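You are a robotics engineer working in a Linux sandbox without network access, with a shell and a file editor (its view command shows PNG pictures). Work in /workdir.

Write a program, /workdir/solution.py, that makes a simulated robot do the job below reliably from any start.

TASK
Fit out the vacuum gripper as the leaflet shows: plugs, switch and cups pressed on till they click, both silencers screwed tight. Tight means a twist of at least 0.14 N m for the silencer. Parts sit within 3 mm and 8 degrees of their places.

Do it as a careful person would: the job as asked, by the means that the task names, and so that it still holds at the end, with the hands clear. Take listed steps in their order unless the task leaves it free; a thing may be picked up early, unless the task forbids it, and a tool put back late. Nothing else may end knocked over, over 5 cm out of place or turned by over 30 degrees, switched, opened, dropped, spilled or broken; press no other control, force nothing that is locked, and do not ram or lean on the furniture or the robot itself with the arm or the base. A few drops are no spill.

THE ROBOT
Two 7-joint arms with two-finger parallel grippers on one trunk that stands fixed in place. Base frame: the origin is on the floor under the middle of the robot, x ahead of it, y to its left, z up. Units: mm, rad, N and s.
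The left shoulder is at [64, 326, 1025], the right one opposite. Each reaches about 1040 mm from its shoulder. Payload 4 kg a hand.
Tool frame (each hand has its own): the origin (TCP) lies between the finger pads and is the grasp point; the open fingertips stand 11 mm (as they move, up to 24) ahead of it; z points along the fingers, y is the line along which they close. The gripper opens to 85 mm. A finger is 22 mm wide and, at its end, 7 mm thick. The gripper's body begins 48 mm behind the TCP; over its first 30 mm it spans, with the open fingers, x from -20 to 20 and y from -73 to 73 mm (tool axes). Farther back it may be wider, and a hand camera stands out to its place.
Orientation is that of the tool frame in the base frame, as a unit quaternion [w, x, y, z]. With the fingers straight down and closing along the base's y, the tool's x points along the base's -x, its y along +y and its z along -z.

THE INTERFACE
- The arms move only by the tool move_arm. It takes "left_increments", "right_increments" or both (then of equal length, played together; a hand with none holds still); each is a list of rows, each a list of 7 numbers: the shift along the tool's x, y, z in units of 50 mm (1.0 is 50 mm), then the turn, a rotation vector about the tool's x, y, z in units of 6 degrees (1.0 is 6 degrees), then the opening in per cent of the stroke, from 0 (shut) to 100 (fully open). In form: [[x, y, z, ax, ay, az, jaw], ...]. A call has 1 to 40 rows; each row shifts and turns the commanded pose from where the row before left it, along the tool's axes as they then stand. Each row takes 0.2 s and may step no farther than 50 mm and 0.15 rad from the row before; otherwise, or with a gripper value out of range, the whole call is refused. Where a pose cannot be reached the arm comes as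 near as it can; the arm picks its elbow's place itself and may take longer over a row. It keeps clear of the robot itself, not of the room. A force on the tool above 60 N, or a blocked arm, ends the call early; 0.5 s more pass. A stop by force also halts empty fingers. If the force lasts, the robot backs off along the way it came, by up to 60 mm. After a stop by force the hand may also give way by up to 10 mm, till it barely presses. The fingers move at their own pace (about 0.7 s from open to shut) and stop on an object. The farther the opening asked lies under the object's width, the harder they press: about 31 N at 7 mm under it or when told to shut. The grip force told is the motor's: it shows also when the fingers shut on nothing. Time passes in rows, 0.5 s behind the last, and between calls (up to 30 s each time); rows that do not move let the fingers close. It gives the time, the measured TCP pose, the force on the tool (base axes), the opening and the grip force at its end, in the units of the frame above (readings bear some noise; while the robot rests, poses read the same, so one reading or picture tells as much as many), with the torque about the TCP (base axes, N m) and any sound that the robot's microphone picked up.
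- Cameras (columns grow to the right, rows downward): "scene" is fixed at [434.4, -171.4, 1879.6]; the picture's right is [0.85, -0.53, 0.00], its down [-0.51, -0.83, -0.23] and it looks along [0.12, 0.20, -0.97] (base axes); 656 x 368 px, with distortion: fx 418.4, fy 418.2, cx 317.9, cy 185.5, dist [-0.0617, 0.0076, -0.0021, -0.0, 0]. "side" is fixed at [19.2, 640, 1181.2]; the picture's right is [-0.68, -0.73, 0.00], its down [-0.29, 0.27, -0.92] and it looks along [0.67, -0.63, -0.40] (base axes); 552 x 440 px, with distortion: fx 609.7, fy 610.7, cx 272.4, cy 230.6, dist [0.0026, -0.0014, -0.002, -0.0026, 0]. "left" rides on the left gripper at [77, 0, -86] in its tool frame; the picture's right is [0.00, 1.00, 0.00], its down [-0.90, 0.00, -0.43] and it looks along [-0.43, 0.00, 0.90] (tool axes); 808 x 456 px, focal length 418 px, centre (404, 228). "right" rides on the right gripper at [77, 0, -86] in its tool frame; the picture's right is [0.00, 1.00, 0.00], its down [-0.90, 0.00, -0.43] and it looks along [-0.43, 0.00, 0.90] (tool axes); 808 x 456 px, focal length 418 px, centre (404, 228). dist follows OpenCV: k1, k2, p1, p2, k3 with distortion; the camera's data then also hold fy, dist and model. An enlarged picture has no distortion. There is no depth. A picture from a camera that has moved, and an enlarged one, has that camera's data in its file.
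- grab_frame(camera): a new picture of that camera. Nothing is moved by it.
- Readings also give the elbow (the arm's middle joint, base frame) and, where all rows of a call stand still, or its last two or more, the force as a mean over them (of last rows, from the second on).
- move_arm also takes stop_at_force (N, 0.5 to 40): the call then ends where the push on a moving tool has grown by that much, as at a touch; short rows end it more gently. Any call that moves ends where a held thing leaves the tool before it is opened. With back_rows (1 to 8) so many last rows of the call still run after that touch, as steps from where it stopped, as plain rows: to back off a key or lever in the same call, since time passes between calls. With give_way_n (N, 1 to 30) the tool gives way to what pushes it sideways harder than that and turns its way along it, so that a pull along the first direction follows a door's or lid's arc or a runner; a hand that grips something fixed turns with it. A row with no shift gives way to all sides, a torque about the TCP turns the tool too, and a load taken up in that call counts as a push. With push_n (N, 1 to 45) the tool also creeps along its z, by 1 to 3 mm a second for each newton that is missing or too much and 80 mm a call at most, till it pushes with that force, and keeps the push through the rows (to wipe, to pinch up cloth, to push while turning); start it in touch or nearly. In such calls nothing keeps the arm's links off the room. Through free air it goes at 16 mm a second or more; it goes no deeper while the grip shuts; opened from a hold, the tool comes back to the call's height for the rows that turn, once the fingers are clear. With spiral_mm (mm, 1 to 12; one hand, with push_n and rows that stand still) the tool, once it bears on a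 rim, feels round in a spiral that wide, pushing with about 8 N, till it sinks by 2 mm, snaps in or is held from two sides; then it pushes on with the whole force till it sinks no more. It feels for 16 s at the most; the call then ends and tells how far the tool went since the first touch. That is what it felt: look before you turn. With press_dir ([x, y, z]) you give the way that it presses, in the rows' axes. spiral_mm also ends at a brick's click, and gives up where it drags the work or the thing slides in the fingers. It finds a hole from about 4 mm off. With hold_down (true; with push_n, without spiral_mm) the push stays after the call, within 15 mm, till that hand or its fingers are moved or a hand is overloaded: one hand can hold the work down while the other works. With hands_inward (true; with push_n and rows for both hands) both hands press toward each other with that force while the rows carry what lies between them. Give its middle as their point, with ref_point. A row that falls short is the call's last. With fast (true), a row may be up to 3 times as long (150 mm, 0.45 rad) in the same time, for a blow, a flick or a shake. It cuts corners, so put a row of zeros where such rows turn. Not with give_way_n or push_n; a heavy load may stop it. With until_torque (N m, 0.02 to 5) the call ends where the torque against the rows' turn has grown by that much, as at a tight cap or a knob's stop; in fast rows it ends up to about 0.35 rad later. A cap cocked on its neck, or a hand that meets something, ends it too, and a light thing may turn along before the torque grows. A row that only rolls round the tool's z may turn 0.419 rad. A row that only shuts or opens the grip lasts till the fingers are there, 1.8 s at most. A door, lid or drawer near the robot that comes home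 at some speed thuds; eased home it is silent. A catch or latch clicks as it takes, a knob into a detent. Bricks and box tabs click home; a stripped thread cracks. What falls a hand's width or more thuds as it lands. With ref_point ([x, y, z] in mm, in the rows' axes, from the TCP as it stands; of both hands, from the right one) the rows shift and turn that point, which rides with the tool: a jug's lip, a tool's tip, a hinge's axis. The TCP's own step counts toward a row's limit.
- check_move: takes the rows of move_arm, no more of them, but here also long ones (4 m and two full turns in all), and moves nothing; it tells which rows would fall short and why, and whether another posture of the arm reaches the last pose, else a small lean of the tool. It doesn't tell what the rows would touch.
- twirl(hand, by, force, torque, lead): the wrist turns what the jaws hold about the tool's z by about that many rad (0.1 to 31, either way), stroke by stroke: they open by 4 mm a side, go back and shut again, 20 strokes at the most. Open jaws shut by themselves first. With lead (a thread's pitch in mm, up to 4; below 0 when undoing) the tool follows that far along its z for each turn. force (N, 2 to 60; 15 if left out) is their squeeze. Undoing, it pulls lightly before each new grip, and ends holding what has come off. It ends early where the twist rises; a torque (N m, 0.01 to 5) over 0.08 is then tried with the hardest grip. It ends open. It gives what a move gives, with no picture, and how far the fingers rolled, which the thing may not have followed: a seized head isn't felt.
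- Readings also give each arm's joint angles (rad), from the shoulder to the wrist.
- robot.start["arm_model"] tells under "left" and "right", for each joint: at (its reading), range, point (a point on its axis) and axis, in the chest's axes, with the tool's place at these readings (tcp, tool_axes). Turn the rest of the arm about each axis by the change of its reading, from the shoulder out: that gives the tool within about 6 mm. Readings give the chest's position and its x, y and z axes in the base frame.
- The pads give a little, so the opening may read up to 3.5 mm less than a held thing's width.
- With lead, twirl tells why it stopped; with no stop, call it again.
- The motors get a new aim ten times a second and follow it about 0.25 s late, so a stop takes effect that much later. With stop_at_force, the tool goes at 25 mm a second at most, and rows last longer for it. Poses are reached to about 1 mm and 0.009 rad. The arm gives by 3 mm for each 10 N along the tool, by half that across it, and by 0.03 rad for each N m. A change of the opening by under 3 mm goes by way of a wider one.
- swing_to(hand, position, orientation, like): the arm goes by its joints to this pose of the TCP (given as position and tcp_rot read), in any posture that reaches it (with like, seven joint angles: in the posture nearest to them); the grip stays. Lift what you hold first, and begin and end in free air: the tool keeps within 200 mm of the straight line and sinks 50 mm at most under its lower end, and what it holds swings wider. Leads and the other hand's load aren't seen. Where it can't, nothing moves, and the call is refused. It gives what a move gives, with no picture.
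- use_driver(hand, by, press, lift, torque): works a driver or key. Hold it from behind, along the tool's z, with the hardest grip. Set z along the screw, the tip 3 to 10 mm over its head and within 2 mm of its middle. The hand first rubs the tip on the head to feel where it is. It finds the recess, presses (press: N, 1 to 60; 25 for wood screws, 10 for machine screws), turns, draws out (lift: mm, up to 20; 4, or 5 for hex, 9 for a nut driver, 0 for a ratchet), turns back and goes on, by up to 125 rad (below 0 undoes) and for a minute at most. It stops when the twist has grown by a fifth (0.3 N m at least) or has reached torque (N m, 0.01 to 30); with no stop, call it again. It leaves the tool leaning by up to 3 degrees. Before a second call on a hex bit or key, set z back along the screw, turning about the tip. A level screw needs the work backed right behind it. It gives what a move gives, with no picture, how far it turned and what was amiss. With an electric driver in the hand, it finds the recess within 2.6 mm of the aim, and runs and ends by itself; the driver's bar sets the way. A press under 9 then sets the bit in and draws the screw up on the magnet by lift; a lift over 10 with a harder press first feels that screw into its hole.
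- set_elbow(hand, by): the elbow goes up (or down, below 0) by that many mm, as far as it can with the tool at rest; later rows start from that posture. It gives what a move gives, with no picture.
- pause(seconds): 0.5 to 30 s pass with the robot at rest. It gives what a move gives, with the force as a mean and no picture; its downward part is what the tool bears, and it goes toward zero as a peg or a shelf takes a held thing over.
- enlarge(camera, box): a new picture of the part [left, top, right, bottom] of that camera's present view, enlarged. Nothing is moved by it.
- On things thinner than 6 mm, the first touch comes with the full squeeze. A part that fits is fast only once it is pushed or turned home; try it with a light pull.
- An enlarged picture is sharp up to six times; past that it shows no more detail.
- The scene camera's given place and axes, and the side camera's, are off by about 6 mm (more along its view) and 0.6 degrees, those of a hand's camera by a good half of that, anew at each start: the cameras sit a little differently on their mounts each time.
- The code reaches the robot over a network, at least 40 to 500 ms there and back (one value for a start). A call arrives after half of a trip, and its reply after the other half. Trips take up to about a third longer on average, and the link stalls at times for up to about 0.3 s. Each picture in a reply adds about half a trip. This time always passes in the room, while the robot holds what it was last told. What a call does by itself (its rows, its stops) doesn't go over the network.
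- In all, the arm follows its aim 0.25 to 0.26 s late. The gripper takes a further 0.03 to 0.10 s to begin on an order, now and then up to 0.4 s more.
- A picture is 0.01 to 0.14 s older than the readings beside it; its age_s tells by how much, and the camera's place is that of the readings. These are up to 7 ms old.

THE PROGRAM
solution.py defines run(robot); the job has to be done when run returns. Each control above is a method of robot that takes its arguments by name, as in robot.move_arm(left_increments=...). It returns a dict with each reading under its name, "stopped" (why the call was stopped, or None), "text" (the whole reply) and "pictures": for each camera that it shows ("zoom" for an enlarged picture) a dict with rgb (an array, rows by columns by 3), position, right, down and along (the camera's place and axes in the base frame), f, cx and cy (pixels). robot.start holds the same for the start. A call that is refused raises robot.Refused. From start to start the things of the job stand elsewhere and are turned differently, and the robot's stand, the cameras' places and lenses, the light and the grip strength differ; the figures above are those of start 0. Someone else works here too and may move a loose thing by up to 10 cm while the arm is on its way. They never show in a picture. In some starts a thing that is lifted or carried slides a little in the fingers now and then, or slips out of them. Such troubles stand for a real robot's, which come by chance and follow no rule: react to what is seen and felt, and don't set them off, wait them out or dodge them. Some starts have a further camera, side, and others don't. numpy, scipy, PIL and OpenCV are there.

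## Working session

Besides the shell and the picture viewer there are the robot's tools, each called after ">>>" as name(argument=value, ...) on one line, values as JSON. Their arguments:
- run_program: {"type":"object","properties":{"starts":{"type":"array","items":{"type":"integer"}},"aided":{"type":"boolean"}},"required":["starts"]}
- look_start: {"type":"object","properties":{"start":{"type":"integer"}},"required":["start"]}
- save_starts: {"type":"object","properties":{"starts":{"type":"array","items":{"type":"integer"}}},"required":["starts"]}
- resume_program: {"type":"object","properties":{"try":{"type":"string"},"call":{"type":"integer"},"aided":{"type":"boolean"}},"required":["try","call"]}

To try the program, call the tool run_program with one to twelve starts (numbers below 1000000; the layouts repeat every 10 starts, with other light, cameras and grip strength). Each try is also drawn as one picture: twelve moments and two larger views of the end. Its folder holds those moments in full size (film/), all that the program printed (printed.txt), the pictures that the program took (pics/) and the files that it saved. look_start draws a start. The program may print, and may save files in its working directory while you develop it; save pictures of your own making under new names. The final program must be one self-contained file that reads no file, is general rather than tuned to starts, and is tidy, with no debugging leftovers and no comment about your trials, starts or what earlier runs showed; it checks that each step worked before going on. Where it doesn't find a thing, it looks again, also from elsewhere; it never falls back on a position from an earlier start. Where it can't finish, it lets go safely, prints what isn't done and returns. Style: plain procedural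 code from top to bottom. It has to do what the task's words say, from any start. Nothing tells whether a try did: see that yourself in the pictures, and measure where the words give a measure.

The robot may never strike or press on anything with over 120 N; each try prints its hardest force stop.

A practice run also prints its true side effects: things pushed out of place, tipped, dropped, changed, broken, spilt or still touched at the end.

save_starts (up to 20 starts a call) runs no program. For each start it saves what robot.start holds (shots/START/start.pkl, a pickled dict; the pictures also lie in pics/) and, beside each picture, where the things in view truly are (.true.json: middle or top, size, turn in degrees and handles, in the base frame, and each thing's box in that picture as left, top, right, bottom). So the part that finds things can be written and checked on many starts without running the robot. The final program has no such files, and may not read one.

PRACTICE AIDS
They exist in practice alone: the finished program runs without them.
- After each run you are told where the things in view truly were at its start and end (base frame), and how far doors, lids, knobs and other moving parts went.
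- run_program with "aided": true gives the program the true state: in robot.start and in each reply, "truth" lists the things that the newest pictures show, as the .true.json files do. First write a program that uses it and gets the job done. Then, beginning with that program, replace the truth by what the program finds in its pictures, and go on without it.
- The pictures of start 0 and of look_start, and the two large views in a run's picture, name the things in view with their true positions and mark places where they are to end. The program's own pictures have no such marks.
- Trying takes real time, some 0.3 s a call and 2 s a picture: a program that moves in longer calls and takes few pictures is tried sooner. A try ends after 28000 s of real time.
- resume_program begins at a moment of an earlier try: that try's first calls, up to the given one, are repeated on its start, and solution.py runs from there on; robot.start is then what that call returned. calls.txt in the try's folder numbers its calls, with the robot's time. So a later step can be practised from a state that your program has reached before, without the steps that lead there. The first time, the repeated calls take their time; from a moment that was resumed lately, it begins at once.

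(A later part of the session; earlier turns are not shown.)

View /workdir/w/a.png

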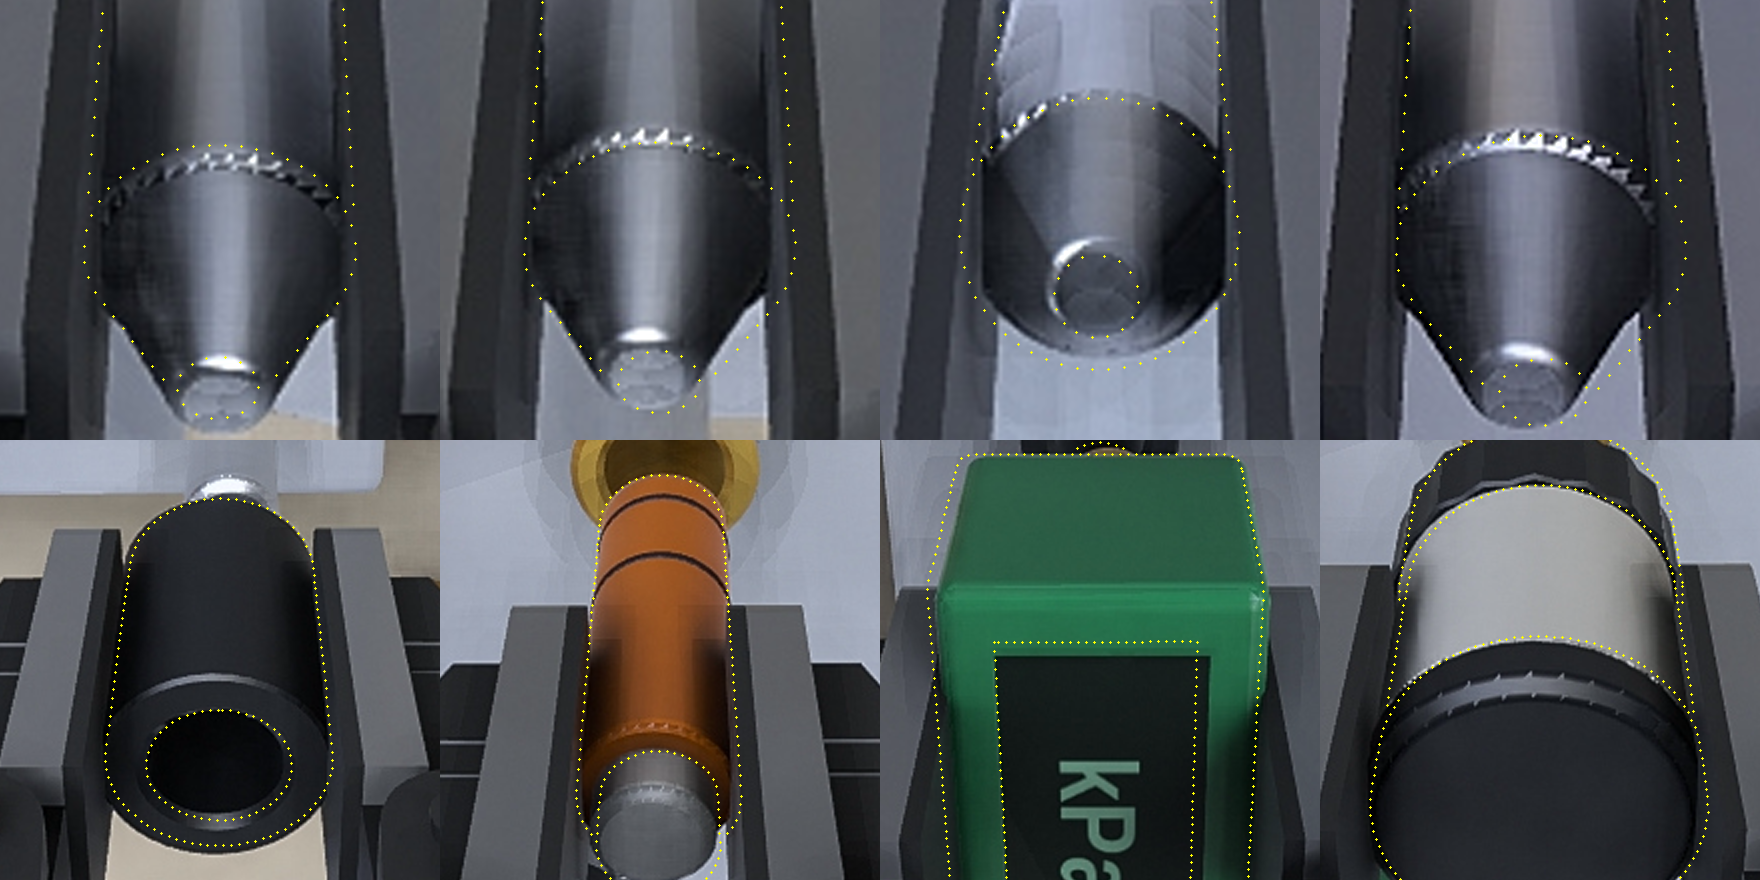

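```bash
cd /workdir && free -m && wc -l src/*.py && cat src/a_data.py src/b_geom.py
```

```text
               total        used        free      shared  buff/cache   available
Mem:            3987         400        3374          13         461        3587
Swap:              0           0           0
  107 src/a_data.py
  183 src/b_geom.py
  228 src/c_robot.py
  302 src/d_vision.py
  107 src/dev_tail.py
  141 src/e_find.py
  230 src/f_things.py
  189 src/g_plan.py
  447 src/h_work.py
   35 src/z_run.py
 1969 total
"""Fit out the vacuum gripper as its leaflet shows.

Places are given in the cell frame. Its origin is the middle of the gripper body's top face,
x runs to the right along the body, y away from its lettered side and z up. The program finds
this frame in its pictures. Units: mm, rad, N.
"""
import itertools

import cv2
import numpy as np
from scipy.spatial.transform import Rotation

UP = np.array([0.0, 0.0, 1.0])
TABLE = -50.0
PLATE_HEIGHT = 790.0
TABLE_AREA = (-405, 620, -239, 330)

# The room's fixed furniture: x, y and z limits, and the radius of its upright edges.
FURNITURE = [
    (-405, 1200, -239, 470, -90, TABLE - 0.9, 0),
    (-1200, 1200, 460, 560, -90, 900, 0),
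    (-1200, -438, -232, 470, 50, 103, 0),
    (-640, -482, -155, -30, 100, 185, 0),
    (-1000, -490, 130, 470, 100, 700, 0),
    (342, 850, -700, -115, 140, 180, 32),
]

# Round features of the body: x, y, radius, height, radius of the bore's mouth, colour.
BOSSES = [(x, y, 6, 42, 2.4, "steel") for x in (-100, 100) for y in (-52, 52)] + [
    (-104, 0, 10.5, 16, 0, "steel"), (104, 0, 10.5, 16, 0, "steel"),
    (-45, 48, 11.5, 26, 0, "brass"), (15, 48, 11.5, 26, 0, "brass"),
    (50, -50, 10.5, 14, 0, "black"), (-45, -2, 10.5, 14, 0, "black"),
    (-23, -46, 9.5, 12, 0, "black"), (-1, -46, 9.5, 12, 0, "black"),
]

# The parts; heights count from a part's foot. grip: the heights between which the fingers hold it; width: the
# opening at which they do; press: the most force for seating it. A turned part has sections (a colour and
# pairs of height and radius) and marks (colour, height and radius of a round spot on one of its ends).
PARTS = {
    "plug": dict(colour="red", grip=(12, 30), width=15.8, press=24, clicks=True, marks=[],
                 sections=[("red", (0, 4.3), (1, 5), (12, 5)), ("red", (12, 8), (29.3, 8), (30, 7.4))]),
    "switch": dict(colour="green", grip=(12, 36), width=28, press=30, clicks=True),
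    "pin": dict(colour="steel", grip=(14, 38), width=11.9, press=8, clicks=False, marks=[("steel", 46, 1.7)],
                sections=[("steel", (0, 5.3), (0.8, 6), (38, 6)), ("steel", (38, 6), (46, 1.7))]),
    "cartridge": dict(colour="orange", grip=(22, 46), width=14.1, press=10, clicks=False, marks=[],
                      sections=[("orange", (0, 6.3), (0.8, 7), (46, 7)), ("white", (46, 5), (52, 5))]),
    "silencer": dict(colour="black", grip=(16, 44), width=28.9, press=5, hover=34, clicks=False, marks=[],
                     sections=[("black", (0, 15), (12, 15)), ("white", (12, 14.2), (37.5, 14.2)),
                               ("black", (37.5, 14.3), (43, 14.3), (44, 13.4))]),
    "sleeve": dict(colour="black", grip=(4, 30), width=21.6, press=6, clicks=False,
                   marks=[("black", 30, 6.7), ("black", 0, 6.7)],
                   sections=[("black", (0, 10), (0.6, 10.5), (29.4, 10.5), (30, 10))]),
    "cup": dict(colour="blue", grip=(20, 41), width=37.2, press=30, clicks=True, marks=[("blue", 25, 2.9)],
                sections=[("brass", (0, 10.8), (16, 10.8)), ("blue", (16, 12.5), (20.5, 16.6), (25.5, 12.5)),
                          ("blue", (25.5, 12.5), (33.5, 19.6), (34, 19.6))]),
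}

# Hues in degrees, with their spread, in the plane of log(red / green) and log(blue / green).
HUES = {"red": (0, 15), "orange": (-43, 12), "brass": (-68, 12), "green": (-155, 25), "blue": (130, 25)}

# The silencers' thread: its pitch and length. They are turned till the twist is TIGHT, or has long been FIRM (N m).
PITCH, THREAD = 1.5, 4.5
TIGHT, FIRM = 0.32, 0.19

# Between places, all that the hand carries keeps above this height; and it never plans for less room than this.
CRUISE, LEAST_ROOM = 85.0, 1.4

# The merit from which a find counts as sure.
SURE = 0.57

# The leaflet's steps in order: the part, where its foot belongs, and the height at which it meets its seat.
STEPS = (
    [("plug", (50, -50, 2), 14), ("plug", (-45, -2, 2), 14), ("switch", (-12, -46, 1.5), 13.5)]
    + [("pin", (x, 0, 0), 16) for x in (-104, 104)]
    + [("cartridge", (x, 48, 0), 26) for x in (-45, 15)]
    + [("silencer", (x, 48, 18.5), 26) for x in (-45, 15)]
    + [("sleeve", (x, y, 0), 42) for y in (52, -52) for x in (-100, 100)]
    + [("cup", (x, y, 30), 42) for y in (52, -52) for x in (-100, 100)]
)

# Rounds of places for the hand camera, each with the point of the table that it looks at.
VIEWPOINTS = [
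    [((-260, -170, 340), (-275, -100)), ((-240, 110, 340), (-250, 40)), ((20, 130, 340), (20, 50)),
     ((290, 110, 340), (330, 20)), ((260, -150, 340), (275, -90)), ((0, -190, 340), (0, -110))],
    [((170, -170, 220), (400, -150)), ((420, 40, 260), (440, -100)), ((400, 120, 300), (450, 150)), ((150, 130, 260), (150, 150)),
     ((-120, 130, 260), (-140, 150)), ((-290, -20, 270), (-330, 0)), ((-150, -150, 240), (-170, -140))],
]

# The two loose storage plates: x, y and radius of their collars.
NESTS = {
    "left nest": [(-30, 29, 12), (-30, -21, 12), (30, 29, 11), (30, -21, 11)],
    "right nest": [(-30, 29, 10), (30, 29, 10), (-11, -21, 10), (11, -21, 8)],
}
NEST_TOP = TABLE + 6

# Where the leaflet and the plates are looked for: round which point, how far from it, and at which turns (degrees).
STANDS = {"leaflet": ((-30, 230), 150, range(-36, 37, 2)),
          "left nest": ((-235, -39), 110, range(-44, 45, 4)), "right nest": ((235, -39), 110, range(-44, 45, 4))}

# The arm: upper arm, forearm, wrist to TCP; and the hand camera in the tool frame.
UPPER_ARM, FOREARM, WRIST = 420.8, 314.4, 309.5
CAMERA_AT = np.array([77.0, 0.0, -86.0])
CAMERA_AXES = np.array([[0, 1, 0], [-0.9028, 0, -0.4301], [-0.4301, 0, 0.9028]]).T
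HANDS = ("left", "right")

# What the program knows at run time.
STATE = {}


# ---------------------------------------------------------------- geometry

def rot(vector):
    return cv2.Rodrigues(np.asarray(vector, float))[0]


def rot_x(angle):
    return rot([angle, 0, 0])


def rot_y(angle):
    return rot([0, angle, 0])


def rot_z(angle):
    return rot([0, 0, angle])


def rotvec(R):
    return Rotation.from_matrix(R).as_rotvec()


def unit(vector):
    return vector / max(np.linalg.norm(vector), 1e-9)


def tool_axes(yaw, lean):
    """Fingers down, camera side toward yaw, the fingers leaning toward the camera side."""
    return rot_z(yaw) @ np.diag([1.0, -1.0, -1.0]) @ rot_y(lean)


def lathe(profile, x=0.0, y=0.0):
    """Points of a turned shape, from (height, radius) pairs."""
    a = np.linspace(0, 2 * np.pi, 40, endpoint=False)
    return np.vstack([np.c_[x + r * np.cos(a), y + r * np.sin(a), np.full(40, z)] for z, r in profile])


def corners(x0, x1, y0, y1, z0, z1):
    return np.array(list(itertools.product((x0, x1), (y0, y1), (z0, z1))), float)


def piece(points, colour, order_at=None):
    """A convex piece of a shape. Pieces hide each other by the distance of order_at."""
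    return dict(points=points, colour=colour, order_at=points.mean(0) if order_at is None else np.array(order_at))


def block(x0, x1, y0, y1, z0, z1, radius=0.0):
    """A solid for clearance checks. Its rows: the middle, three of axes, half sizes, the radius of its upright edges."""
    low, high = np.array([x0, y0, z0], float), np.array([x1, y1, z1], float)
    return np.vstack([(low + high) / 2, np.eye(3), (high - low) / 2 - [radius, radius, 0], np.full(3, radius)])


def column(x, y, radius, z0, z1):
    return block(x - radius, x + radius, y - radius, y + radius, z0, z1, radius)


def placed(solids, p, R):
    return [np.vstack([p + R @ solid[0], R @ solid[1:4], solid[4:]]) for solid in solids]


def distances(points, solids):
    """From each solid to each point; below 0 the point lies inside."""
    d = np.abs((points - solids[:, :1]) @ solids[:, 1:4]) - solids[:, 4:5]
    x, y, z = d[..., 0], d[..., 1], d[..., 2]
    across = np.sqrt(np.maximum(x, 0) ** 2 + np.maximum(y, 0) ** 2) + np.minimum(np.maximum(x, y), 0) - solids[:, 5, :1]
    return np.sqrt(np.maximum(across, 0) ** 2 + np.maximum(z, 0) ** 2) + np.minimum(np.maximum(across, z), 0)


def gap(balls, solids):
    """Least distance between balls (rows of x, y, z, radius) and solids; below 0 they overlap."""
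    return float((distances(balls[:, :3], np.asarray(solids)) - balls[:, 3]).min()) if len(solids) and len(balls) else 99.0


def body_model():
    shape = [piece(corners(-124, 124, -74, 74, -0.1, 0), "steel", (0, 0, -900))]
    solids = [block(-124, 124, -74, 74, -21, 0), block(-100, 100, -60, 60, TABLE, -20)]
    for x, y, r, h, bore, colour in BOSSES:
        chamfer = 1.5 if bore else 0.5
        shape.append(piece(lathe([(0, r), (h - chamfer, r), (h, r - chamfer)], x, y), colour))
        if bore:
            shape.append(piece(lathe([(h, bore)], x, y), "black"))
        solids.append(column(x, y, r, 0, h))
    return dict(shape=shape, solids=solids)


def nest_model(collars):
    shape, solids = [piece(corners(-57, 57, -54.5, 54.5, 5.9, 6), "steel", (0, 0, -900))], [block(-57, 57, -54.5, 54.5, 0, 6)]
    for x, y, r in collars:
        shape += [piece(lathe([(6, r), (18, r)], x, y), "steel"), piece(lathe([(18, r - 4.5)], x, y), "steel")]
        solids.append(column(x, y, r, 6, 18))
    return dict(shape=shape, solids=solids)


def leaflet_model():
    """An A3 board that leans back on a base plate; its origin is the middle of its front edge."""
    foot, lean = np.array([0, 0, 4.0]), rot_x(-np.pi / 6)
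    return dict(shape=[piece(corners(-210, 210, 0, 0.1, 0, 297) @ lean.T + foot, "white")],
                solids=placed([block(-212, 212, -2, 8, -4, 300)], foot, lean) + [block(-212, 212, 0, 160, 0, 6)])


def turned_model(sections, marks):
    shape, solids = [], []
    for colour, *profile in sections:
        low, high = profile[0][0], profile[-1][0]
        shape.append(piece(lathe(profile), colour, (0, 0, (low + high) / 2)))
        solids.append(column(0, 0, max(r for _, r in profile), low, high))
    for colour, z, r in marks:
        shape.append(piece(lathe([(z, r)]), colour, (0, 0, high + 1 if z else -1)))
    return dict(shape=shape, solids=solids)


def switch_model():
    """A box with rounded edges, a thick and a thin stem below, and a display with lettering on top."""
    rounding = np.array([1.5 * unit(np.array(d, float)) for d in itertools.product((-1, 0, 1), repeat=3)])
    box = (corners(-19.5, 19.5, -12.5, 12.5, 13.5, 34.5)[:, None] + rounding).reshape(-1, 3)
    shape = [piece(box, "green", (0, 0, 18)), piece(corners(-15, 15, -8.5, 8.5, 36, 36), "black", (0, 0, 54)),
             piece(corners(-4.3, 12.2, -3.3, 3.3, 36, 36), "letters", (0, 0, 54.1)),
             piece(lathe([(0, 4.3), (0.7, 5), (12, 5)], -11), "brass", (-0.1, 0, 6)),
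             piece(lathe([(0, 2), (0.7, 2.6), (12, 2.6)], 11), "steel", (0.1, 0, 6))]
    return dict(shape=shape, solids=[block(-21, 21, -14, 14, 12, 36), column(-11, 0, 5, 0, 12), column(11, 0, 2.6, 0, 12)])


def all_models():
    models = {name: nest_model(collars) for name, collars in NESTS.items()}
    models.update(body=body_model(), leaflet=leaflet_model())
    for kind, part in PARTS.items():
        models[kind] = switch_model() if kind == "switch" else turned_model(part["sections"], part["marks"])
    for model in models.values():
        model["points"] = np.vstack([part["points"] for part in model["shape"]])
        model["middle"] = (model["points"].min(0) + model["points"].max(0)) / 2
    return models


MODELS = all_models()


# ---------------------------------------------------------------- the hand's shape

def fingertip(opening):
    """How far the fingertips stand ahead of the TCP."""
    return -33 + np.sqrt(57.5 ** 2 - (opening / 2 - 5.5) ** 2)


def finger_pieces(opening):
    """Convex pieces of both fingers with their links, in the tool frame."""
    pad, tip = opening / 2, fingertip(opening)
    y, z = pad + 7.7, tip - 44.5
    pieces = [
        corners(-11, 11, pad, pad + 7.7, tip - 38, tip),
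        np.vstack([corners(-7.5, 7.5, pad + 2, pad + 11, tip - 20, tip - 2),
                   corners(-13.5, 13.5, pad + 1, pad + 15, z - 5, z + 9)]),
        corners(-13.5, 13.5, pad + 1, y + 25, z - 13, z + 6),
        np.vstack([corners(-20, 20, y - 7, y + 7, z - 7, z + 7), corners(-20, 20, 6, 20, -85, -70)]),
        np.vstack([corners(-13.5, 13.5, y + 11, y + 25, z - 13, z + 1),
                   corners(-13.5, 13.5, 50, 63 + 0.13 * opening, -92, -66)]),
    ]
    return pieces + [points * [1, -1, 1] for points in pieces]


def hand_balls(opening):
    """The hand up to the wrist as balls in the tool frame; all but the fingers with some margin."""
    pad, tip = opening / 2, fingertip(opening)
    y, z = pad + 7.7, tip - 44.5
    balls = [(x, pad + d, tip - k, 0) for x in (-11, -5.5, 0, 5.5, 11) for d in (0, 7.7) for k in (0, 6, 13, 21, 29, 37)]
    balls += [(x, pad + 8 + 0.1 * k, tip - k, 4) for x in (-4, 4) for k in range(6, 38, 6)]
    balls += [(x, y + d, z - 0.3 * d, 8.5) for x in (-7, 7) for d in (0, 9, 18)]
    for t in np.linspace(0, 1, 5):
        balls += [(x, y + t * (13 - y), z + t * (-77 - z), 8.5) for x in (-13, 13)]
        balls += [(x, (1 - t) * (y + 18) + t * (57 + 0.13 * opening), z - 6 + t * (-77 - z), 9) for x in (-7, 7)]
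    balls += [(x, -y, z, r) for x, y, z, r in balls]
    balls += [(x, y, -60, 15) for x in (-5, 5) for y in (-12, 0, 12)]
    balls += [(0, y, -85, 25) for y in (-40, -20, 0, 20, 40)]
    balls += [(-42, y, z, 16) for y in (-8, 8) for z in (-86, -100, -112)]
    balls += [(x, y, z, 20) for x, z in ((78, -89), (85, -101), (58, -112)) for y in (-10, 10)]
    balls += [(60, y, -145, 30) for y in (-28, 0, 28)]
    balls += [(0, 0, z, 53) for z in range(-125, -290, -30)] + [(0, 0, -WRIST, 72)]
    return np.array(balls, float)


def moved_balls(balls, p, R):
    return np.c_[balls[:, :3] @ R.T + p, balls[:, 3]]
```

```bash
cd /workdir && cat src/c_robot.py src/d_vision.py
```

```text
# ---------------------------------------------------------------- readings and moves

def call(control, **arguments):
    reply = getattr(STATE["robot"], control)(**arguments)
    STATE["readings"].update(reply)
    if reply.get("heard"):
        STATE["sounds"].append(str(reply["heard"]))
    return reply


def reading(hand, name):
    return STATE["readings"][hand + "_" + name]


def tool_pose(hand):
    """The measured TCP and tool axes in the cell frame."""
    origin, axes = STATE["frame"][hand]
    w, x, y, z = reading(hand, "tcp_rot")
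    return axes.T @ (reading(hand, "position") - origin), axes.T @ Rotation.from_quat([x, y, z, w]).as_matrix()


def row(hand, shift=(0, 0, 0), turn=(0, 0, 0)):
    jaw = float(np.clip(STATE["jaw"][hand] / 0.85, 0, 100))
    return [float(s) / 50 for s in shift] + [float(np.degrees(t)) / 6 for t in turn] + [jaw]


def play(hand, rows, **options):
    """Play rows. True if the hand got through them all."""
    for first in range(0, len(rows), 40):
        reply = call("move_arm", **{hand + "_increments": rows[first:first + 40]}, **options)
        if reply["stopped"] or any("out of reach" in key for key in reply):
            STATE["aim"][hand] = tool_pose(hand)
            return False
    return True


def rows_to(hand, p, R, step=30.0):
    """The rows for a straight line from the hand's aim to a new one, in whole tenths of a millimetre."""
    start, start_axes = at, axes = STATE["aim"][hand]
    whole_turn, rows = rotvec(start_axes.T @ R), []
    count = int(max(1, np.ceil(np.linalg.norm(p - start) / step), np.ceil(np.linalg.norm(whole_turn) / 0.14)))
    for share in np.arange(1, count + 1) / count:
        shift = np.round((start + share * (p - start) - at) @ axes, 1)
        turn = np.round(rotvec(axes.T @ start_axes @ rot(share * whole_turn)), 3)
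        rows.append(row(hand, shift, turn))
        at, axes = at + axes @ shift, axes @ rot(turn)
    STATE["aim"][hand] = (at, axes)
    return rows


def move(hand, p, R=None, step=30.0, **options):
    """Move in a straight line. True if nothing stopped the hand."""
    return play(hand, rows_to(hand, p, STATE["aim"][hand][1] if R is None else R, step) + [row(hand)], **options)


def nudge(hand, shift, **options):
    return move(hand, STATE["aim"][hand][0] + shift, **options)


def follow(hand, poses, **options):
    return all(move(hand, p, R, **options) for p, R in poses)


def settle(hand, p, R, within=0.4):
    """Correct the aim till the measured pose is the wanted one."""
    for share in (0.8, 0.6, 0.5):
        (at, axes), (aim, aim_axes) = tool_pose(hand), STATE["aim"][hand]
        miss = p - at
        if np.linalg.norm(miss * [1, 1, 0.4]) < within and np.linalg.norm(rotvec(R @ axes.T)) < 0.012:
            break
        move(hand, aim + share * miss, rot(share * rotvec(R @ axes.T)) @ aim_axes, step=12)
    STATE["aim"][hand] = (np.array(p, float), R)


def force(hand):
    """The force on the tool in the cell frame."""
    return STATE["frame"][hand][1].T @ reading(hand, "ft_force")


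def holding(hand):
    return STATE["held"] is not None and abs(reading(hand, "opening") - STATE["held"]["width"]) < 6


def set_jaw(hand, opening):
    STATE["jaw"][hand] = opening
    play(hand, [row(hand)])
    return reading(hand, "opening")


def swing(hand, p, R):
    """Go to a pose by the joints, elbow up; where the robot refuses that, by rows along the same way. True if it got there."""
    origin, axes = STATE["frame"][hand]
    x, y, z, w = Rotation.from_matrix(axes @ R).as_quat()
    side = 1 if hand == "right" else -1
    q = joints(hand, p, R)
    like = [side * q[0], q[1], 0, q[2], -side * q[3], q[4], -side * q[5]]
    try:
        reply = call("swing_to", hand=hand, position=(origin + axes @ p).tolist(),
                     orientation=[float(w), float(x), float(y), float(z)], like=[float(a) for a in like])
        through = not reply["stopped"]
    except STATE["robot"].Refused:
        start = joints(hand, *tool_pose(hand))
        stops = [arm_places(hand, start + t * (q - start))[1:] for t in np.linspace(0, 1, 2 + int(np.abs(q - start).max() / 0.12))]
        through = play(hand, [line for stop in stops[1:-1] + [(p, R)] for line in rows_to(hand, *stop, 35)] + [row(hand)])
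    arrived = through and np.linalg.norm(tool_pose(hand)[0] - p) < 6
    STATE["aim"][hand] = (np.array(p, float), R) if arrived else tool_pose(hand)
    return arrived


# ---------------------------------------------------------------- reach and clearance

def shoulder(hand):
    return np.array([60.0, 330.0 if hand == "left" else -330.0, 1025.0])


def shoulder_in_cell(hand):
    origin, axes = STATE["frame"][hand]
    return axes.T @ (shoulder(hand) - origin)


def joints(hand, p, R):
    """Angles of the elbow-up posture: bearing, shoulder, elbow and the wrist's three."""
    origin, axes = STATE["frame"][hand]
    wrist = origin + axes @ (p - WRIST * R[:, 2]) - shoulder(hand)
    span = np.linalg.norm(wrist)
    elbow = np.arccos(np.clip((span ** 2 - UPPER_ARM ** 2 - FOREARM ** 2) / (2 * UPPER_ARM * FOREARM), -1, 1))
    bearing = np.arctan2(wrist[1], wrist[0])
    lift = np.arccos(wrist[2] / span) - np.arctan2(FOREARM * np.sin(elbow), UPPER_ARM + FOREARM * np.cos(elbow))
    M = (rot_z(bearing) @ rot_y(lift + elbow)).T @ axes @ R
    sign = 1 if M[0, 2] >= 0 else -1
    return np.array([bearing, lift, elbow, np.arctan2(sign * M[1, 2], sign * M[0, 2]),
                     sign * np.arccos(np.clip(M[2, 2], -1, 1)), np.arctan2(-sign * M[2, 1], sign * M[2, 0])])


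def arm_places(hand, q):
    """The elbow, the TCP and the tool axes at these angles, in the cell frame."""
    origin, axes = STATE["frame"][hand]
    upper = axes.T @ rot_z(q[0]) @ rot_y(q[1])
    fore = upper @ rot_y(q[2])
    R = fore @ rot_z(q[3]) @ rot_y(q[4]) @ rot_z(q[5] + np.pi)
    elbow = shoulder_in_cell(hand) + UPPER_ARM * upper[:, 2]
    return elbow, elbow + FOREARM * fore[:, 2] + WRIST * R[:, 2], R


def strain(hand, p, R):
    """How awkward a pose is for the arm; infinite where it is out of reach."""
    q = joints(hand, p, R)
    if not (0.3 < q[2] < 2.3 and abs(q[0]) < 2.6 and abs(q[4]) < 1.92 and abs(q[5]) < 2.85):
        return np.inf
    stretched = 4 * max(0, 0.6 - q[2])
    cramped = 4 * max(0, 0.15 - q[1]) + 4 * max(0, 0.3 - abs(q[4]))
    return stretched + cramped + 0.25 * abs(q[5]) + 0.3 * abs(q[3])


def clearance(hand, p, R, balls, solids):
    """Least distance of the hand (balls in the tool frame) and the forearm from the solids, as far as it matters."""
    elbow = arm_places(hand, joints(hand, p, R))[0]
    wrist = p - WRIST * R[:, 2]
    balls = np.vstack([moved_balls(balls, p, R), [(*(wrist + t * (elbow - wrist)), 70) for t in (0.25, 0.5, 0.75, 1)]])
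    front = np.linalg.norm(balls[:, :3] - p, axis=1) < 45
    away = distances(p[None], solids)[:, 0]
    return min(gap(balls[front], solids[away < 75]), gap(balls[~front], solids[(away < 150) | (solids[:, 4].max(1) > 70)]))


def solids_of(things):
    return [solid for thing in things for solid in placed(MODELS[thing["kind"]]["solids"], thing["p"], thing["R"])]


def obstacles(*without):
    others = [thing for thing in STATE["things"] if not any(thing is other for other in (*without, STATE["held"]))]
    return np.array([block(*limits) for limits in FURNITURE] + MODELS["body"]["solids"] + solids_of(others))


def load_balls(kind, hold, spare=0.0):
    """A held part as balls in the tool frame."""
    points = MODELS[kind]["points"][::5] @ hold[1].T + hold[0]
    return np.c_[points, np.full(len(points), spare)]


def travel(hand, p, R):
    """Swing to a pose, by way of higher stops where the direct way is not clear."""
    other, held = HANDS[hand == "left"], STATE["held"]
    if STATE["busy"] == other and not park(other):
        return False
    STATE["busy"] = hand
    balls, solids = hand_balls(reading(hand, "opening")), obstacles()
    if held:
        balls = np.vstack([balls, load_balls(held["kind"], held["hold"])])

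    def room(q):
        return clearance(hand, *arm_places(hand, q)[1:], balls, solids)

    for _ in range(2):
        start, goal = joints(hand, *tool_pose(hand)), joints(hand, p, R)
        wanted = min(20, 0.8 * room(start), 0.8 * room(goal))
        if np.abs(goal - start).max() < 0.12:
            return move(hand, p, R)
        routes = []
        for first, second in ((0, 0), (0.15, 0), (0, 0.15), (0.15, 0.15), (0.3, 0.3), (0.5, 0.5)):
            stops = [q - [0, a, 0, 0, 0, 0] for q, a in ((start, first), (goal, second)) if a] + [goal]
            least = min(room(a + t * (b - a)) for a, b in zip([start] + stops, stops) for t in np.linspace(0, 1, 17))
            routes.append((min(least, wanted), stops))
            if least >= wanted:
                break
        least, stops = max(routes, key=lambda route: route[0])
        if least > min(wanted, 3) - 1e-6 and all(swing(hand, *arm_places(hand, q)[1:]) for q in stops):
            return True
        if held and not holding(hand):
            return False
        swing(hand, *arm_places(hand, joints(hand, *tool_pose(hand)) - [0, 0.2, 0, 0, 0, 0])[1:])
    return False


def rest_pose(hand):
    """High up near the shoulder, turned a little away from the other arm."""
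    origin, axes = STATE["frame"][hand]
    bearing = 0.45 if hand == "left" else -0.45
    p = shoulder(hand) + rot_z(bearing) @ [400, 0, 110]
    return axes.T @ (p - origin), axes.T @ tool_axes(bearing, 0.1)


def park(hand):
    STATE["busy"] = None
    parked = travel(hand, *rest_pose(hand))
    STATE["busy"] = None
    return parked


# ---------------------------------------------------------------- pictures

def make_view(picture, hand=None):
    """A picture with its camera's place. soft holds its blurred square root, in steps of 1 / 4000."""
    rgb, f = picture["rgb"], picture["f"]
    centre = np.array([picture["cx"], picture["cy"]]) - 0.5
    if picture.get("dist") is not None:
        K = np.array([[f, 0, centre[0]], [0, f, centre[1]], [0, 0, 1]])
        rgb = cv2.undistort(rgb, K * [[1], [1], [1]] + np.diag([0, picture["fy"] - f, 0]), np.array(picture["dist"]), None, K)
    u, _, vt = np.linalg.svd(np.stack([picture["right"], picture["down"], picture["along"]], 1))
    view = dict(hand=hand, given=(np.array(picture["position"], float), u @ vt), f=f, centre=centre, fields={},
                soft=cv2.GaussianBlur((4000 * np.sqrt(rgb.astype(np.float32))).astype(np.uint16), (0, 0), 0.8),
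                cover=np.full(rgb.shape[:2], -999, np.int16))
    view["c"], view["C"] = view["given"]
    if hand:
        place_camera(view, STATE["frame"][hand], STATE["mount"][hand])
        p, R = tool_pose(hand)
        for points in finger_pieces(reading(hand, "opening")):
            paint(view, view["cover"], points @ R.T + p, 999)
        view["cover"] = cv2.dilate(view["cover"], np.ones((5, 5)))
    return view


def place_camera(view, frame, mount):
    """Set the camera's place c and axes C in the cell frame, allowing for how it sits on its mount."""
    (origin, axes), (position, given) = frame, view["given"]
    view["c"] = axes.T @ (position + given @ mount[:3] - origin)
    view["C"] = axes.T @ given @ rot(mount[3:] / 1000)


def project(view, points):
    d = (points - view["c"]).reshape(-1, 3) @ view["C"]
    return (d[:, :2] * (view["f"] / np.maximum(d[:, 2:], 1)) + view["centre"]).reshape(points.shape[:-1] + (2,))


def on_plane(view, pixels, z):
    rays = np.c_[(pixels - view["centre"]) / view["f"], np.ones(len(pixels))] @ view["C"].T
    return view["c"] + rays * (z - view["c"][2]) / np.minimum(rays[:, 2:], -1e-3)


def paint(view, image, points, value):
    points = points[(points - view["c"]) @ view["C"][:, 2] > 3]
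    if len(points) > 2:
        cv2.fillConvexPoly(image, cv2.convexHull(np.clip(project(view, points), -2e4, 2e4).round().astype(np.int32)), value)


def behind(view, solids):
    """The view, knowing that these solids hide what lies below them. Its cover holds their heights."""
    slabs = []
    for solid in solids:
        middle, axes, half, radius = solid[0], solid[1:4], solid[4], solid[5, 0]
        rim = (corners(-half[0], half[0], -half[1], half[1], 0, 0)[::2, None] + lathe([(0, radius)])[::5]).reshape(-1, 3)
        levels = np.linspace(-half[2], half[2], int(min(2 + half[2] / 4, 25)))
        slabs += [np.vstack([rim + low * UP, rim + high * UP]) @ axes.T + middle for low, high in zip(levels, levels[1:])]
    cover = np.full_like(view["cover"], -999)
    for points in sorted(slabs, key=lambda points: points[:, 2].max()):
        paint(view, cover, points, round(points[:, 2].max()))
    return dict(view, cover=np.maximum(view["cover"], cv2.dilate(cover, np.ones((5, 5)))))


def shrunk(view, times):
    """The view with fewer pixels, for rough searches."""
    def smaller(image, way):
        return cv2.resize(image, None, fx=1 / times, fy=1 / times, interpolation=way)

    return dict(view, f=view["f"] / times, centre=(view["centre"] + 0.5) / times - 0.5, fields={},
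                soft=cv2.GaussianBlur(smaller(view["soft"], cv2.INTER_AREA), (0, 0), 0.6),
                cover=smaller(view["cover"], cv2.INTER_NEAREST))


def look_up(image, pixels, outside=0.0):
    """The image's values at an array of places."""
    flat = pixels.reshape(-1, pixels.shape[-2], 2).astype(np.float32)
    values = cv2.remap(image, flat, None, cv2.INTER_LINEAR, borderMode=cv2.BORDER_CONSTANT, borderValue=(outside,) * 4)
    return values.reshape(pixels.shape[:-1] + image.shape[2:])


def take_view(hand, target=None, width=0):
    """A picture from the hand; with a target, enlarged to about that width (mm) round it."""
    if target is None:
        call("pause", seconds=0.5)
        return make_view(call("grab_frame", camera=hand)["pictures"][hand], hand)
    p, R = tool_pose(hand)
    d = (target - p - R @ CAMERA_AT) @ R @ CAMERA_AXES
    size = np.array([808, 456])
    half = size / 2 * np.clip(418 * width / d[2] / 456, 1 / 3, 1)
    middle = np.clip(d[:2] / d[2] * 418 + size / 2, half, size - half)
    box = [int(round(b)) for b in (*(middle - half), *(middle + half))]
    return make_view(call("enlarge", camera=hand, box=box)["pictures"]["zoom"], hand)


def draw_shape(view, shape, p, R):
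    """The shape's pieces as they cover each other in this view.

    Gives an image of piece numbers (-1 where there is none), its top left corner in the view,
    and the pieces from back to front, each with the points and pixels of its rim.
    """
    c = R.T @ (view["c"] - p)
    rims = []
    for index in np.argsort([-np.linalg.norm(part["order_at"] - c) for part in shape]):
        points = shape[index]["points"]
        pixels = np.clip(project(view, points @ R.T + p), -2e4, 2e4)
        hull = cv2.convexHull(pixels.astype(np.float32), returnPoints=False)[:, 0]
        rims.append((index, points[hull], pixels[hull]))
    every, size = np.vstack([rim[2] for rim in rims]), np.array(view["cover"].shape[::-1])
    low, high = np.clip(every.min(0) - 4, 0, size - 1).astype(int), np.clip(every.max(0) + 5, 1, size).astype(int)
    layers = np.full((high - low)[::-1], -1, np.int16)
    for index, _, pixels in rims:
        cv2.fillConvexPoly(layers, np.round((pixels - low) * 16).astype(np.int32), int(index), shift=4)
    return layers, low, rims


def whole_outline(view, shape, p, R, spacing=4.0):
    """Points of the shape that would show as edges in this view, and their normals in the picture."""
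    layers, low, rims = draw_shape(view, shape, p, R)
    rank_of, found = np.full(len(shape) + 1, -1), []
    for rank, (index, points, pixels) in enumerate(rims):
        rank_of[index] = rank
        if shape[index]["colour"] == "letters":
            continue
        sides = pixels - np.roll(pixels, 1, 0)
        lengths = np.linalg.norm(sides, axis=1) + 1e-9
        ends = np.cumsum(lengths)
        marks = np.arange(spacing / 2, ends[-1], max(spacing, ends[-1] / 300))
        k = np.searchsorted(ends, marks)
        back = ((ends[k] - marks) / lengths[k])[:, None]
        found.append((points[k] * (1 - back) + points[k - 1] * back, sides[k, ::-1] * [1, -1] / lengths[k, None], np.full(len(k), rank)))
    points, normals, ranks = (np.concatenate(values) for values in zip(*found))
    pixels = project(view, points @ R.T + p) - low
    outer, inner = (np.clip(np.round(pixels + s * normals).astype(int), 0, np.array(layers.shape[::-1]) - 1) for s in (2, -2))
    shown = (rank_of[layers[outer[:, 1], outer[:, 0]]] < ranks) & (rank_of[layers[inner[:, 1], inner[:, 0]]] <= ranks)
    return points[shown], normals[shown]


def outline(view, shape, p, R):
    """The part of the outline that is in sight."""
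    points, normals = whole_outline(view, shape, p, R)
    seen = in_sight(view, points @ R.T + p) if len(points) else []
    return points[seen], normals[seen]


def in_sight(view, points):
    """Which points lie in the picture, with nothing known in front of them."""
    pixels = project(view, points)
    return look_up(view["cover"], pixels, 999.0) < points[..., 2] + 1


def nearest_edges(view, pixels, normals, reach):
    """How far along each normal the best edge lies (pixels), and its strength."""
    steps = np.arange(-reach - 1, reach + 1.01, 0.5)
    line = cv2.remap(view["soft"], (pixels[:, None] + normals[:, None] * steps[:, None]).astype(np.float32), None,
                     cv2.INTER_LINEAR, borderMode=cv2.BORDER_REPLICATE) / 4000
    slope, steps = np.linalg.norm(line[:, 2:] - line[:, :-2], axis=2), steps[1:-1]
    peaks = np.zeros_like(slope)
    peaks[:, 1:-1] = slope[:, 1:-1] * (slope[:, 1:-1] >= np.maximum(slope[:, 2:], slope[:, :-2]))
    k = np.clip((np.sqrt(peaks) * np.exp(-0.5 * (steps / reach) ** 2)).argmax(1), 1, len(steps) - 2)
    i = np.arange(len(k))
    before, top, after = slope[i, k - 1], slope[i, k], slope[i, k + 1]
    return steps[k] + 0.5 * np.clip(0.5 * (before - after) / np.minimum(before - 2 * top + after, -1e-6), -0.5, 0.5), peaks[i, k]


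def fit_edges(shape, views, arrange, spread, reaches, x=None):
    """Fit a shape's outline to the edges in the views.

    arrange(x) gives the shape's pose for the unknowns x, and may move the cameras;
    spread is how far each unknown is expected to lie from 0. Gives x and the share of edges met.
    """
    spread = np.array(spread, float)
    x, met = np.zeros(len(spread)) if x is None else x, 0.0
    for reach in reaches:
        p, R = arrange(x)
        matches, trust, total = [], [], 0
        for view in views:
            points, normals = outline(view, shape, p, R)
            if len(points) > 5:
                pixels = project(view, points @ R.T + p)
                offset, strength = nearest_edges(view, pixels, normals, reach)
                good = strength > 0.12
                total += len(points)
                matches.append((view, points[good], normals[good], ((pixels * normals).sum(1) + offset)[good]))
                trust.append(np.full(good.sum(), 4 * min(1, 40 / len(points))))
        if not matches:
            break

        def misses(x):
            p, R = arrange(x)
            return np.concatenate([(project(view, points @ R.T + p) * normals).sum(1) - edge
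                                   for view, points, normals, edge in matches])

        miss = misses(x)
        slopes = np.array([misses(x + step) - miss for step in np.diag(spread) / 100]) * 100
        change = np.zeros(len(x))
        for _ in range(6):
            weighted = slopes * np.concatenate(trust) / (1 + ((miss + change @ slopes) / max(0.6, reach / 4)) ** 2)
            change = -np.linalg.solve(weighted @ slopes.T + np.eye(len(x)), weighted @ miss + x / spread)
        x = x + change * spread
        met = (np.abs(miss + change @ slopes) < 1.0).sum() / total
    arrange(x)
    return x, met


def packed(values):
    """Values from -1 to 1 as bytes, to save memory."""
    return np.round((values + 1) * 127).astype(np.uint8)


def unpacked(values):
    return values / np.float32(127) - 1


def edge_field(view):
    """Per pixel: the edge's direction as a doubled angle, scaled by how clear the edge is."""
    fields = view["fields"]
    if "edges" not in fields:
        gx, gy = (cv2.Sobel(view["soft"], cv2.CV_32F, *order, scale=0.125 / 4000) for order in ((1, 0), (0, 1)))
        xx, yy, xy = (gx * gx).sum(2), (gy * gy).sum(2), (gx * gy).sum(2)
        field = np.dstack([xx - yy, 2 * xy]) * (np.tanh(np.sqrt(xx + yy) / 0.2) / (xx + yy + 1e-6))[..., None]
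        fields["edges"] = packed(cv2.GaussianBlur(field, (0, 0), 0.7))
    return fields["edges"]


def ramp(values, zero, one):
    return np.clip((values - zero) / (one - zero), 0, 1)


def brightness(view):
    return (view["soft"] / np.float32(4000)) ** 2


def colour_field(view, colour):
    """Per pixel: how well it agrees with a colour, from 0 to 1."""
    fields = view["fields"]
    if colour not in fields:
        logs = np.log(brightness(view) + 8)
        red, blue, light = logs[..., 0] - logs[..., 1], logs[..., 2] - logs[..., 1], logs.mean(2)
        hue, vivid = np.degrees(np.arctan2(blue, red)), np.hypot(red, blue)
        dark = ramp(light - (np.percentile(light, 65) + 5.0) / 2, -0.45, -0.9)
        for name, (middle, spread) in HUES.items():
            fields[name] = packed(ramp(vivid, 0.18, 0.32) * ramp(np.abs((hue - middle + 180) % 360 - 180), spread + 10, spread))
        fields["black"] = packed(dark * ramp(vivid, 0.45, 0.3))
        fields["white"] = packed((1 - dark) * ramp(vivid, 0.35, 0.22))
        fields["steel"] = packed(ramp(light, 3.6, 4.1) * ramp(vivid, 0.4, 0.28))
        fields["letters"] = packed(1 - dark)
    return fields[colour]


def sweep(view, field, points, shifts):
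    """A field's values at the points, for each shift of them, and which are in sight."""
    a, b = ((points - view["c"]) @ view["C"]).astype(np.float32), (shifts @ view["C"]).astype(np.float32)
    scale = np.float32(view["f"]) / np.maximum(a[:, 2, None] + b[:, 2], 1)
    x, y = ((a[:, k, None] + b[:, k]) * scale + np.float32(view["centre"][k]) for k in (0, 1))
    cover = cv2.remap(view["cover"], x, y, cv2.INTER_NEAREST, borderMode=cv2.BORDER_CONSTANT, borderValue=999)
    return unpacked(cv2.remap(field, x, y, cv2.INTER_LINEAR)), cover < points[:, 2, None] + shifts[:, 2] + 1


def edge_scores(view, shape, p, R, shifts):
    """For each shift of the shape: how well edges follow its outline, and the share of it in sight."""
    points, normals = whole_outline(view, shape, p, R)
    if not len(points):
        return np.zeros(len(shifts)), np.zeros(len(shifts))
    return edges_along(view, points @ R.T + p, normals, shifts)


def edges_along(view, points, normals, shifts):
    """For each shift of these points: how well edges with these normals pass through them, and the share of them in sight."""
    some = np.linspace(0, len(points) - 1, min(len(points), 90)).astype(int)
    edges, seen = sweep(view, edge_field(view), points[some], shifts)
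    nx, ny = normals[some].T.astype(np.float32)
    along = (nx * nx - ny * ny) @ (edges[..., 0] * seen) + (2 * nx * ny) @ (edges[..., 1] * seen)
    return along / np.maximum(seen.sum(0), 1), seen.mean(0)


def colour_scores(view, shape, p, R, shifts):
    """For each shift of the shape: how well the picture agrees with its colours."""
    layers, low, _ = draw_shape(view, shape, p, R)
    agree, total = np.zeros(len(shifts)), np.full(len(shifts), 1e-6)
    for index, part in enumerate(shape):
        pixels = np.argwhere(layers == index)[:, ::-1] + low
        if len(pixels):
            points = on_plane(view, pixels[::1 + len(pixels) // 23], (R @ part["points"].mean(0) + p)[2])
            values, seen = sweep(view, colour_field(view, part["colour"]), points, shifts)
            agree += np.sqrt(len(pixels)) * (values * seen).mean(0)
            total += np.sqrt(len(pixels)) * seen.mean(0)
    return agree / total


def scores(kind, views, p, R, shifts=np.zeros((1, 3))):
    """How well a thing at this pose, for each shift, explains the views; and how many views' worth of it they show."""
    shape, total, sight = MODELS[kind]["shape"], np.zeros(len(shifts)), np.zeros(len(shifts))
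    for view in views:
        edges, seen = edge_scores(view, shape, p, R, shifts)
        if seen.any():
            total += seen * edges * (colour_scores(view, shape, p, R, shifts) if kind in PARTS else 1)
            sight += seen
    return total / np.maximum(sight, 0.5), sight


def square_grid(half, step):
    line = np.arange(-half, half + 1e-6, step)
    return np.array([(x, y, 0.0) for x in line for y in line])
```

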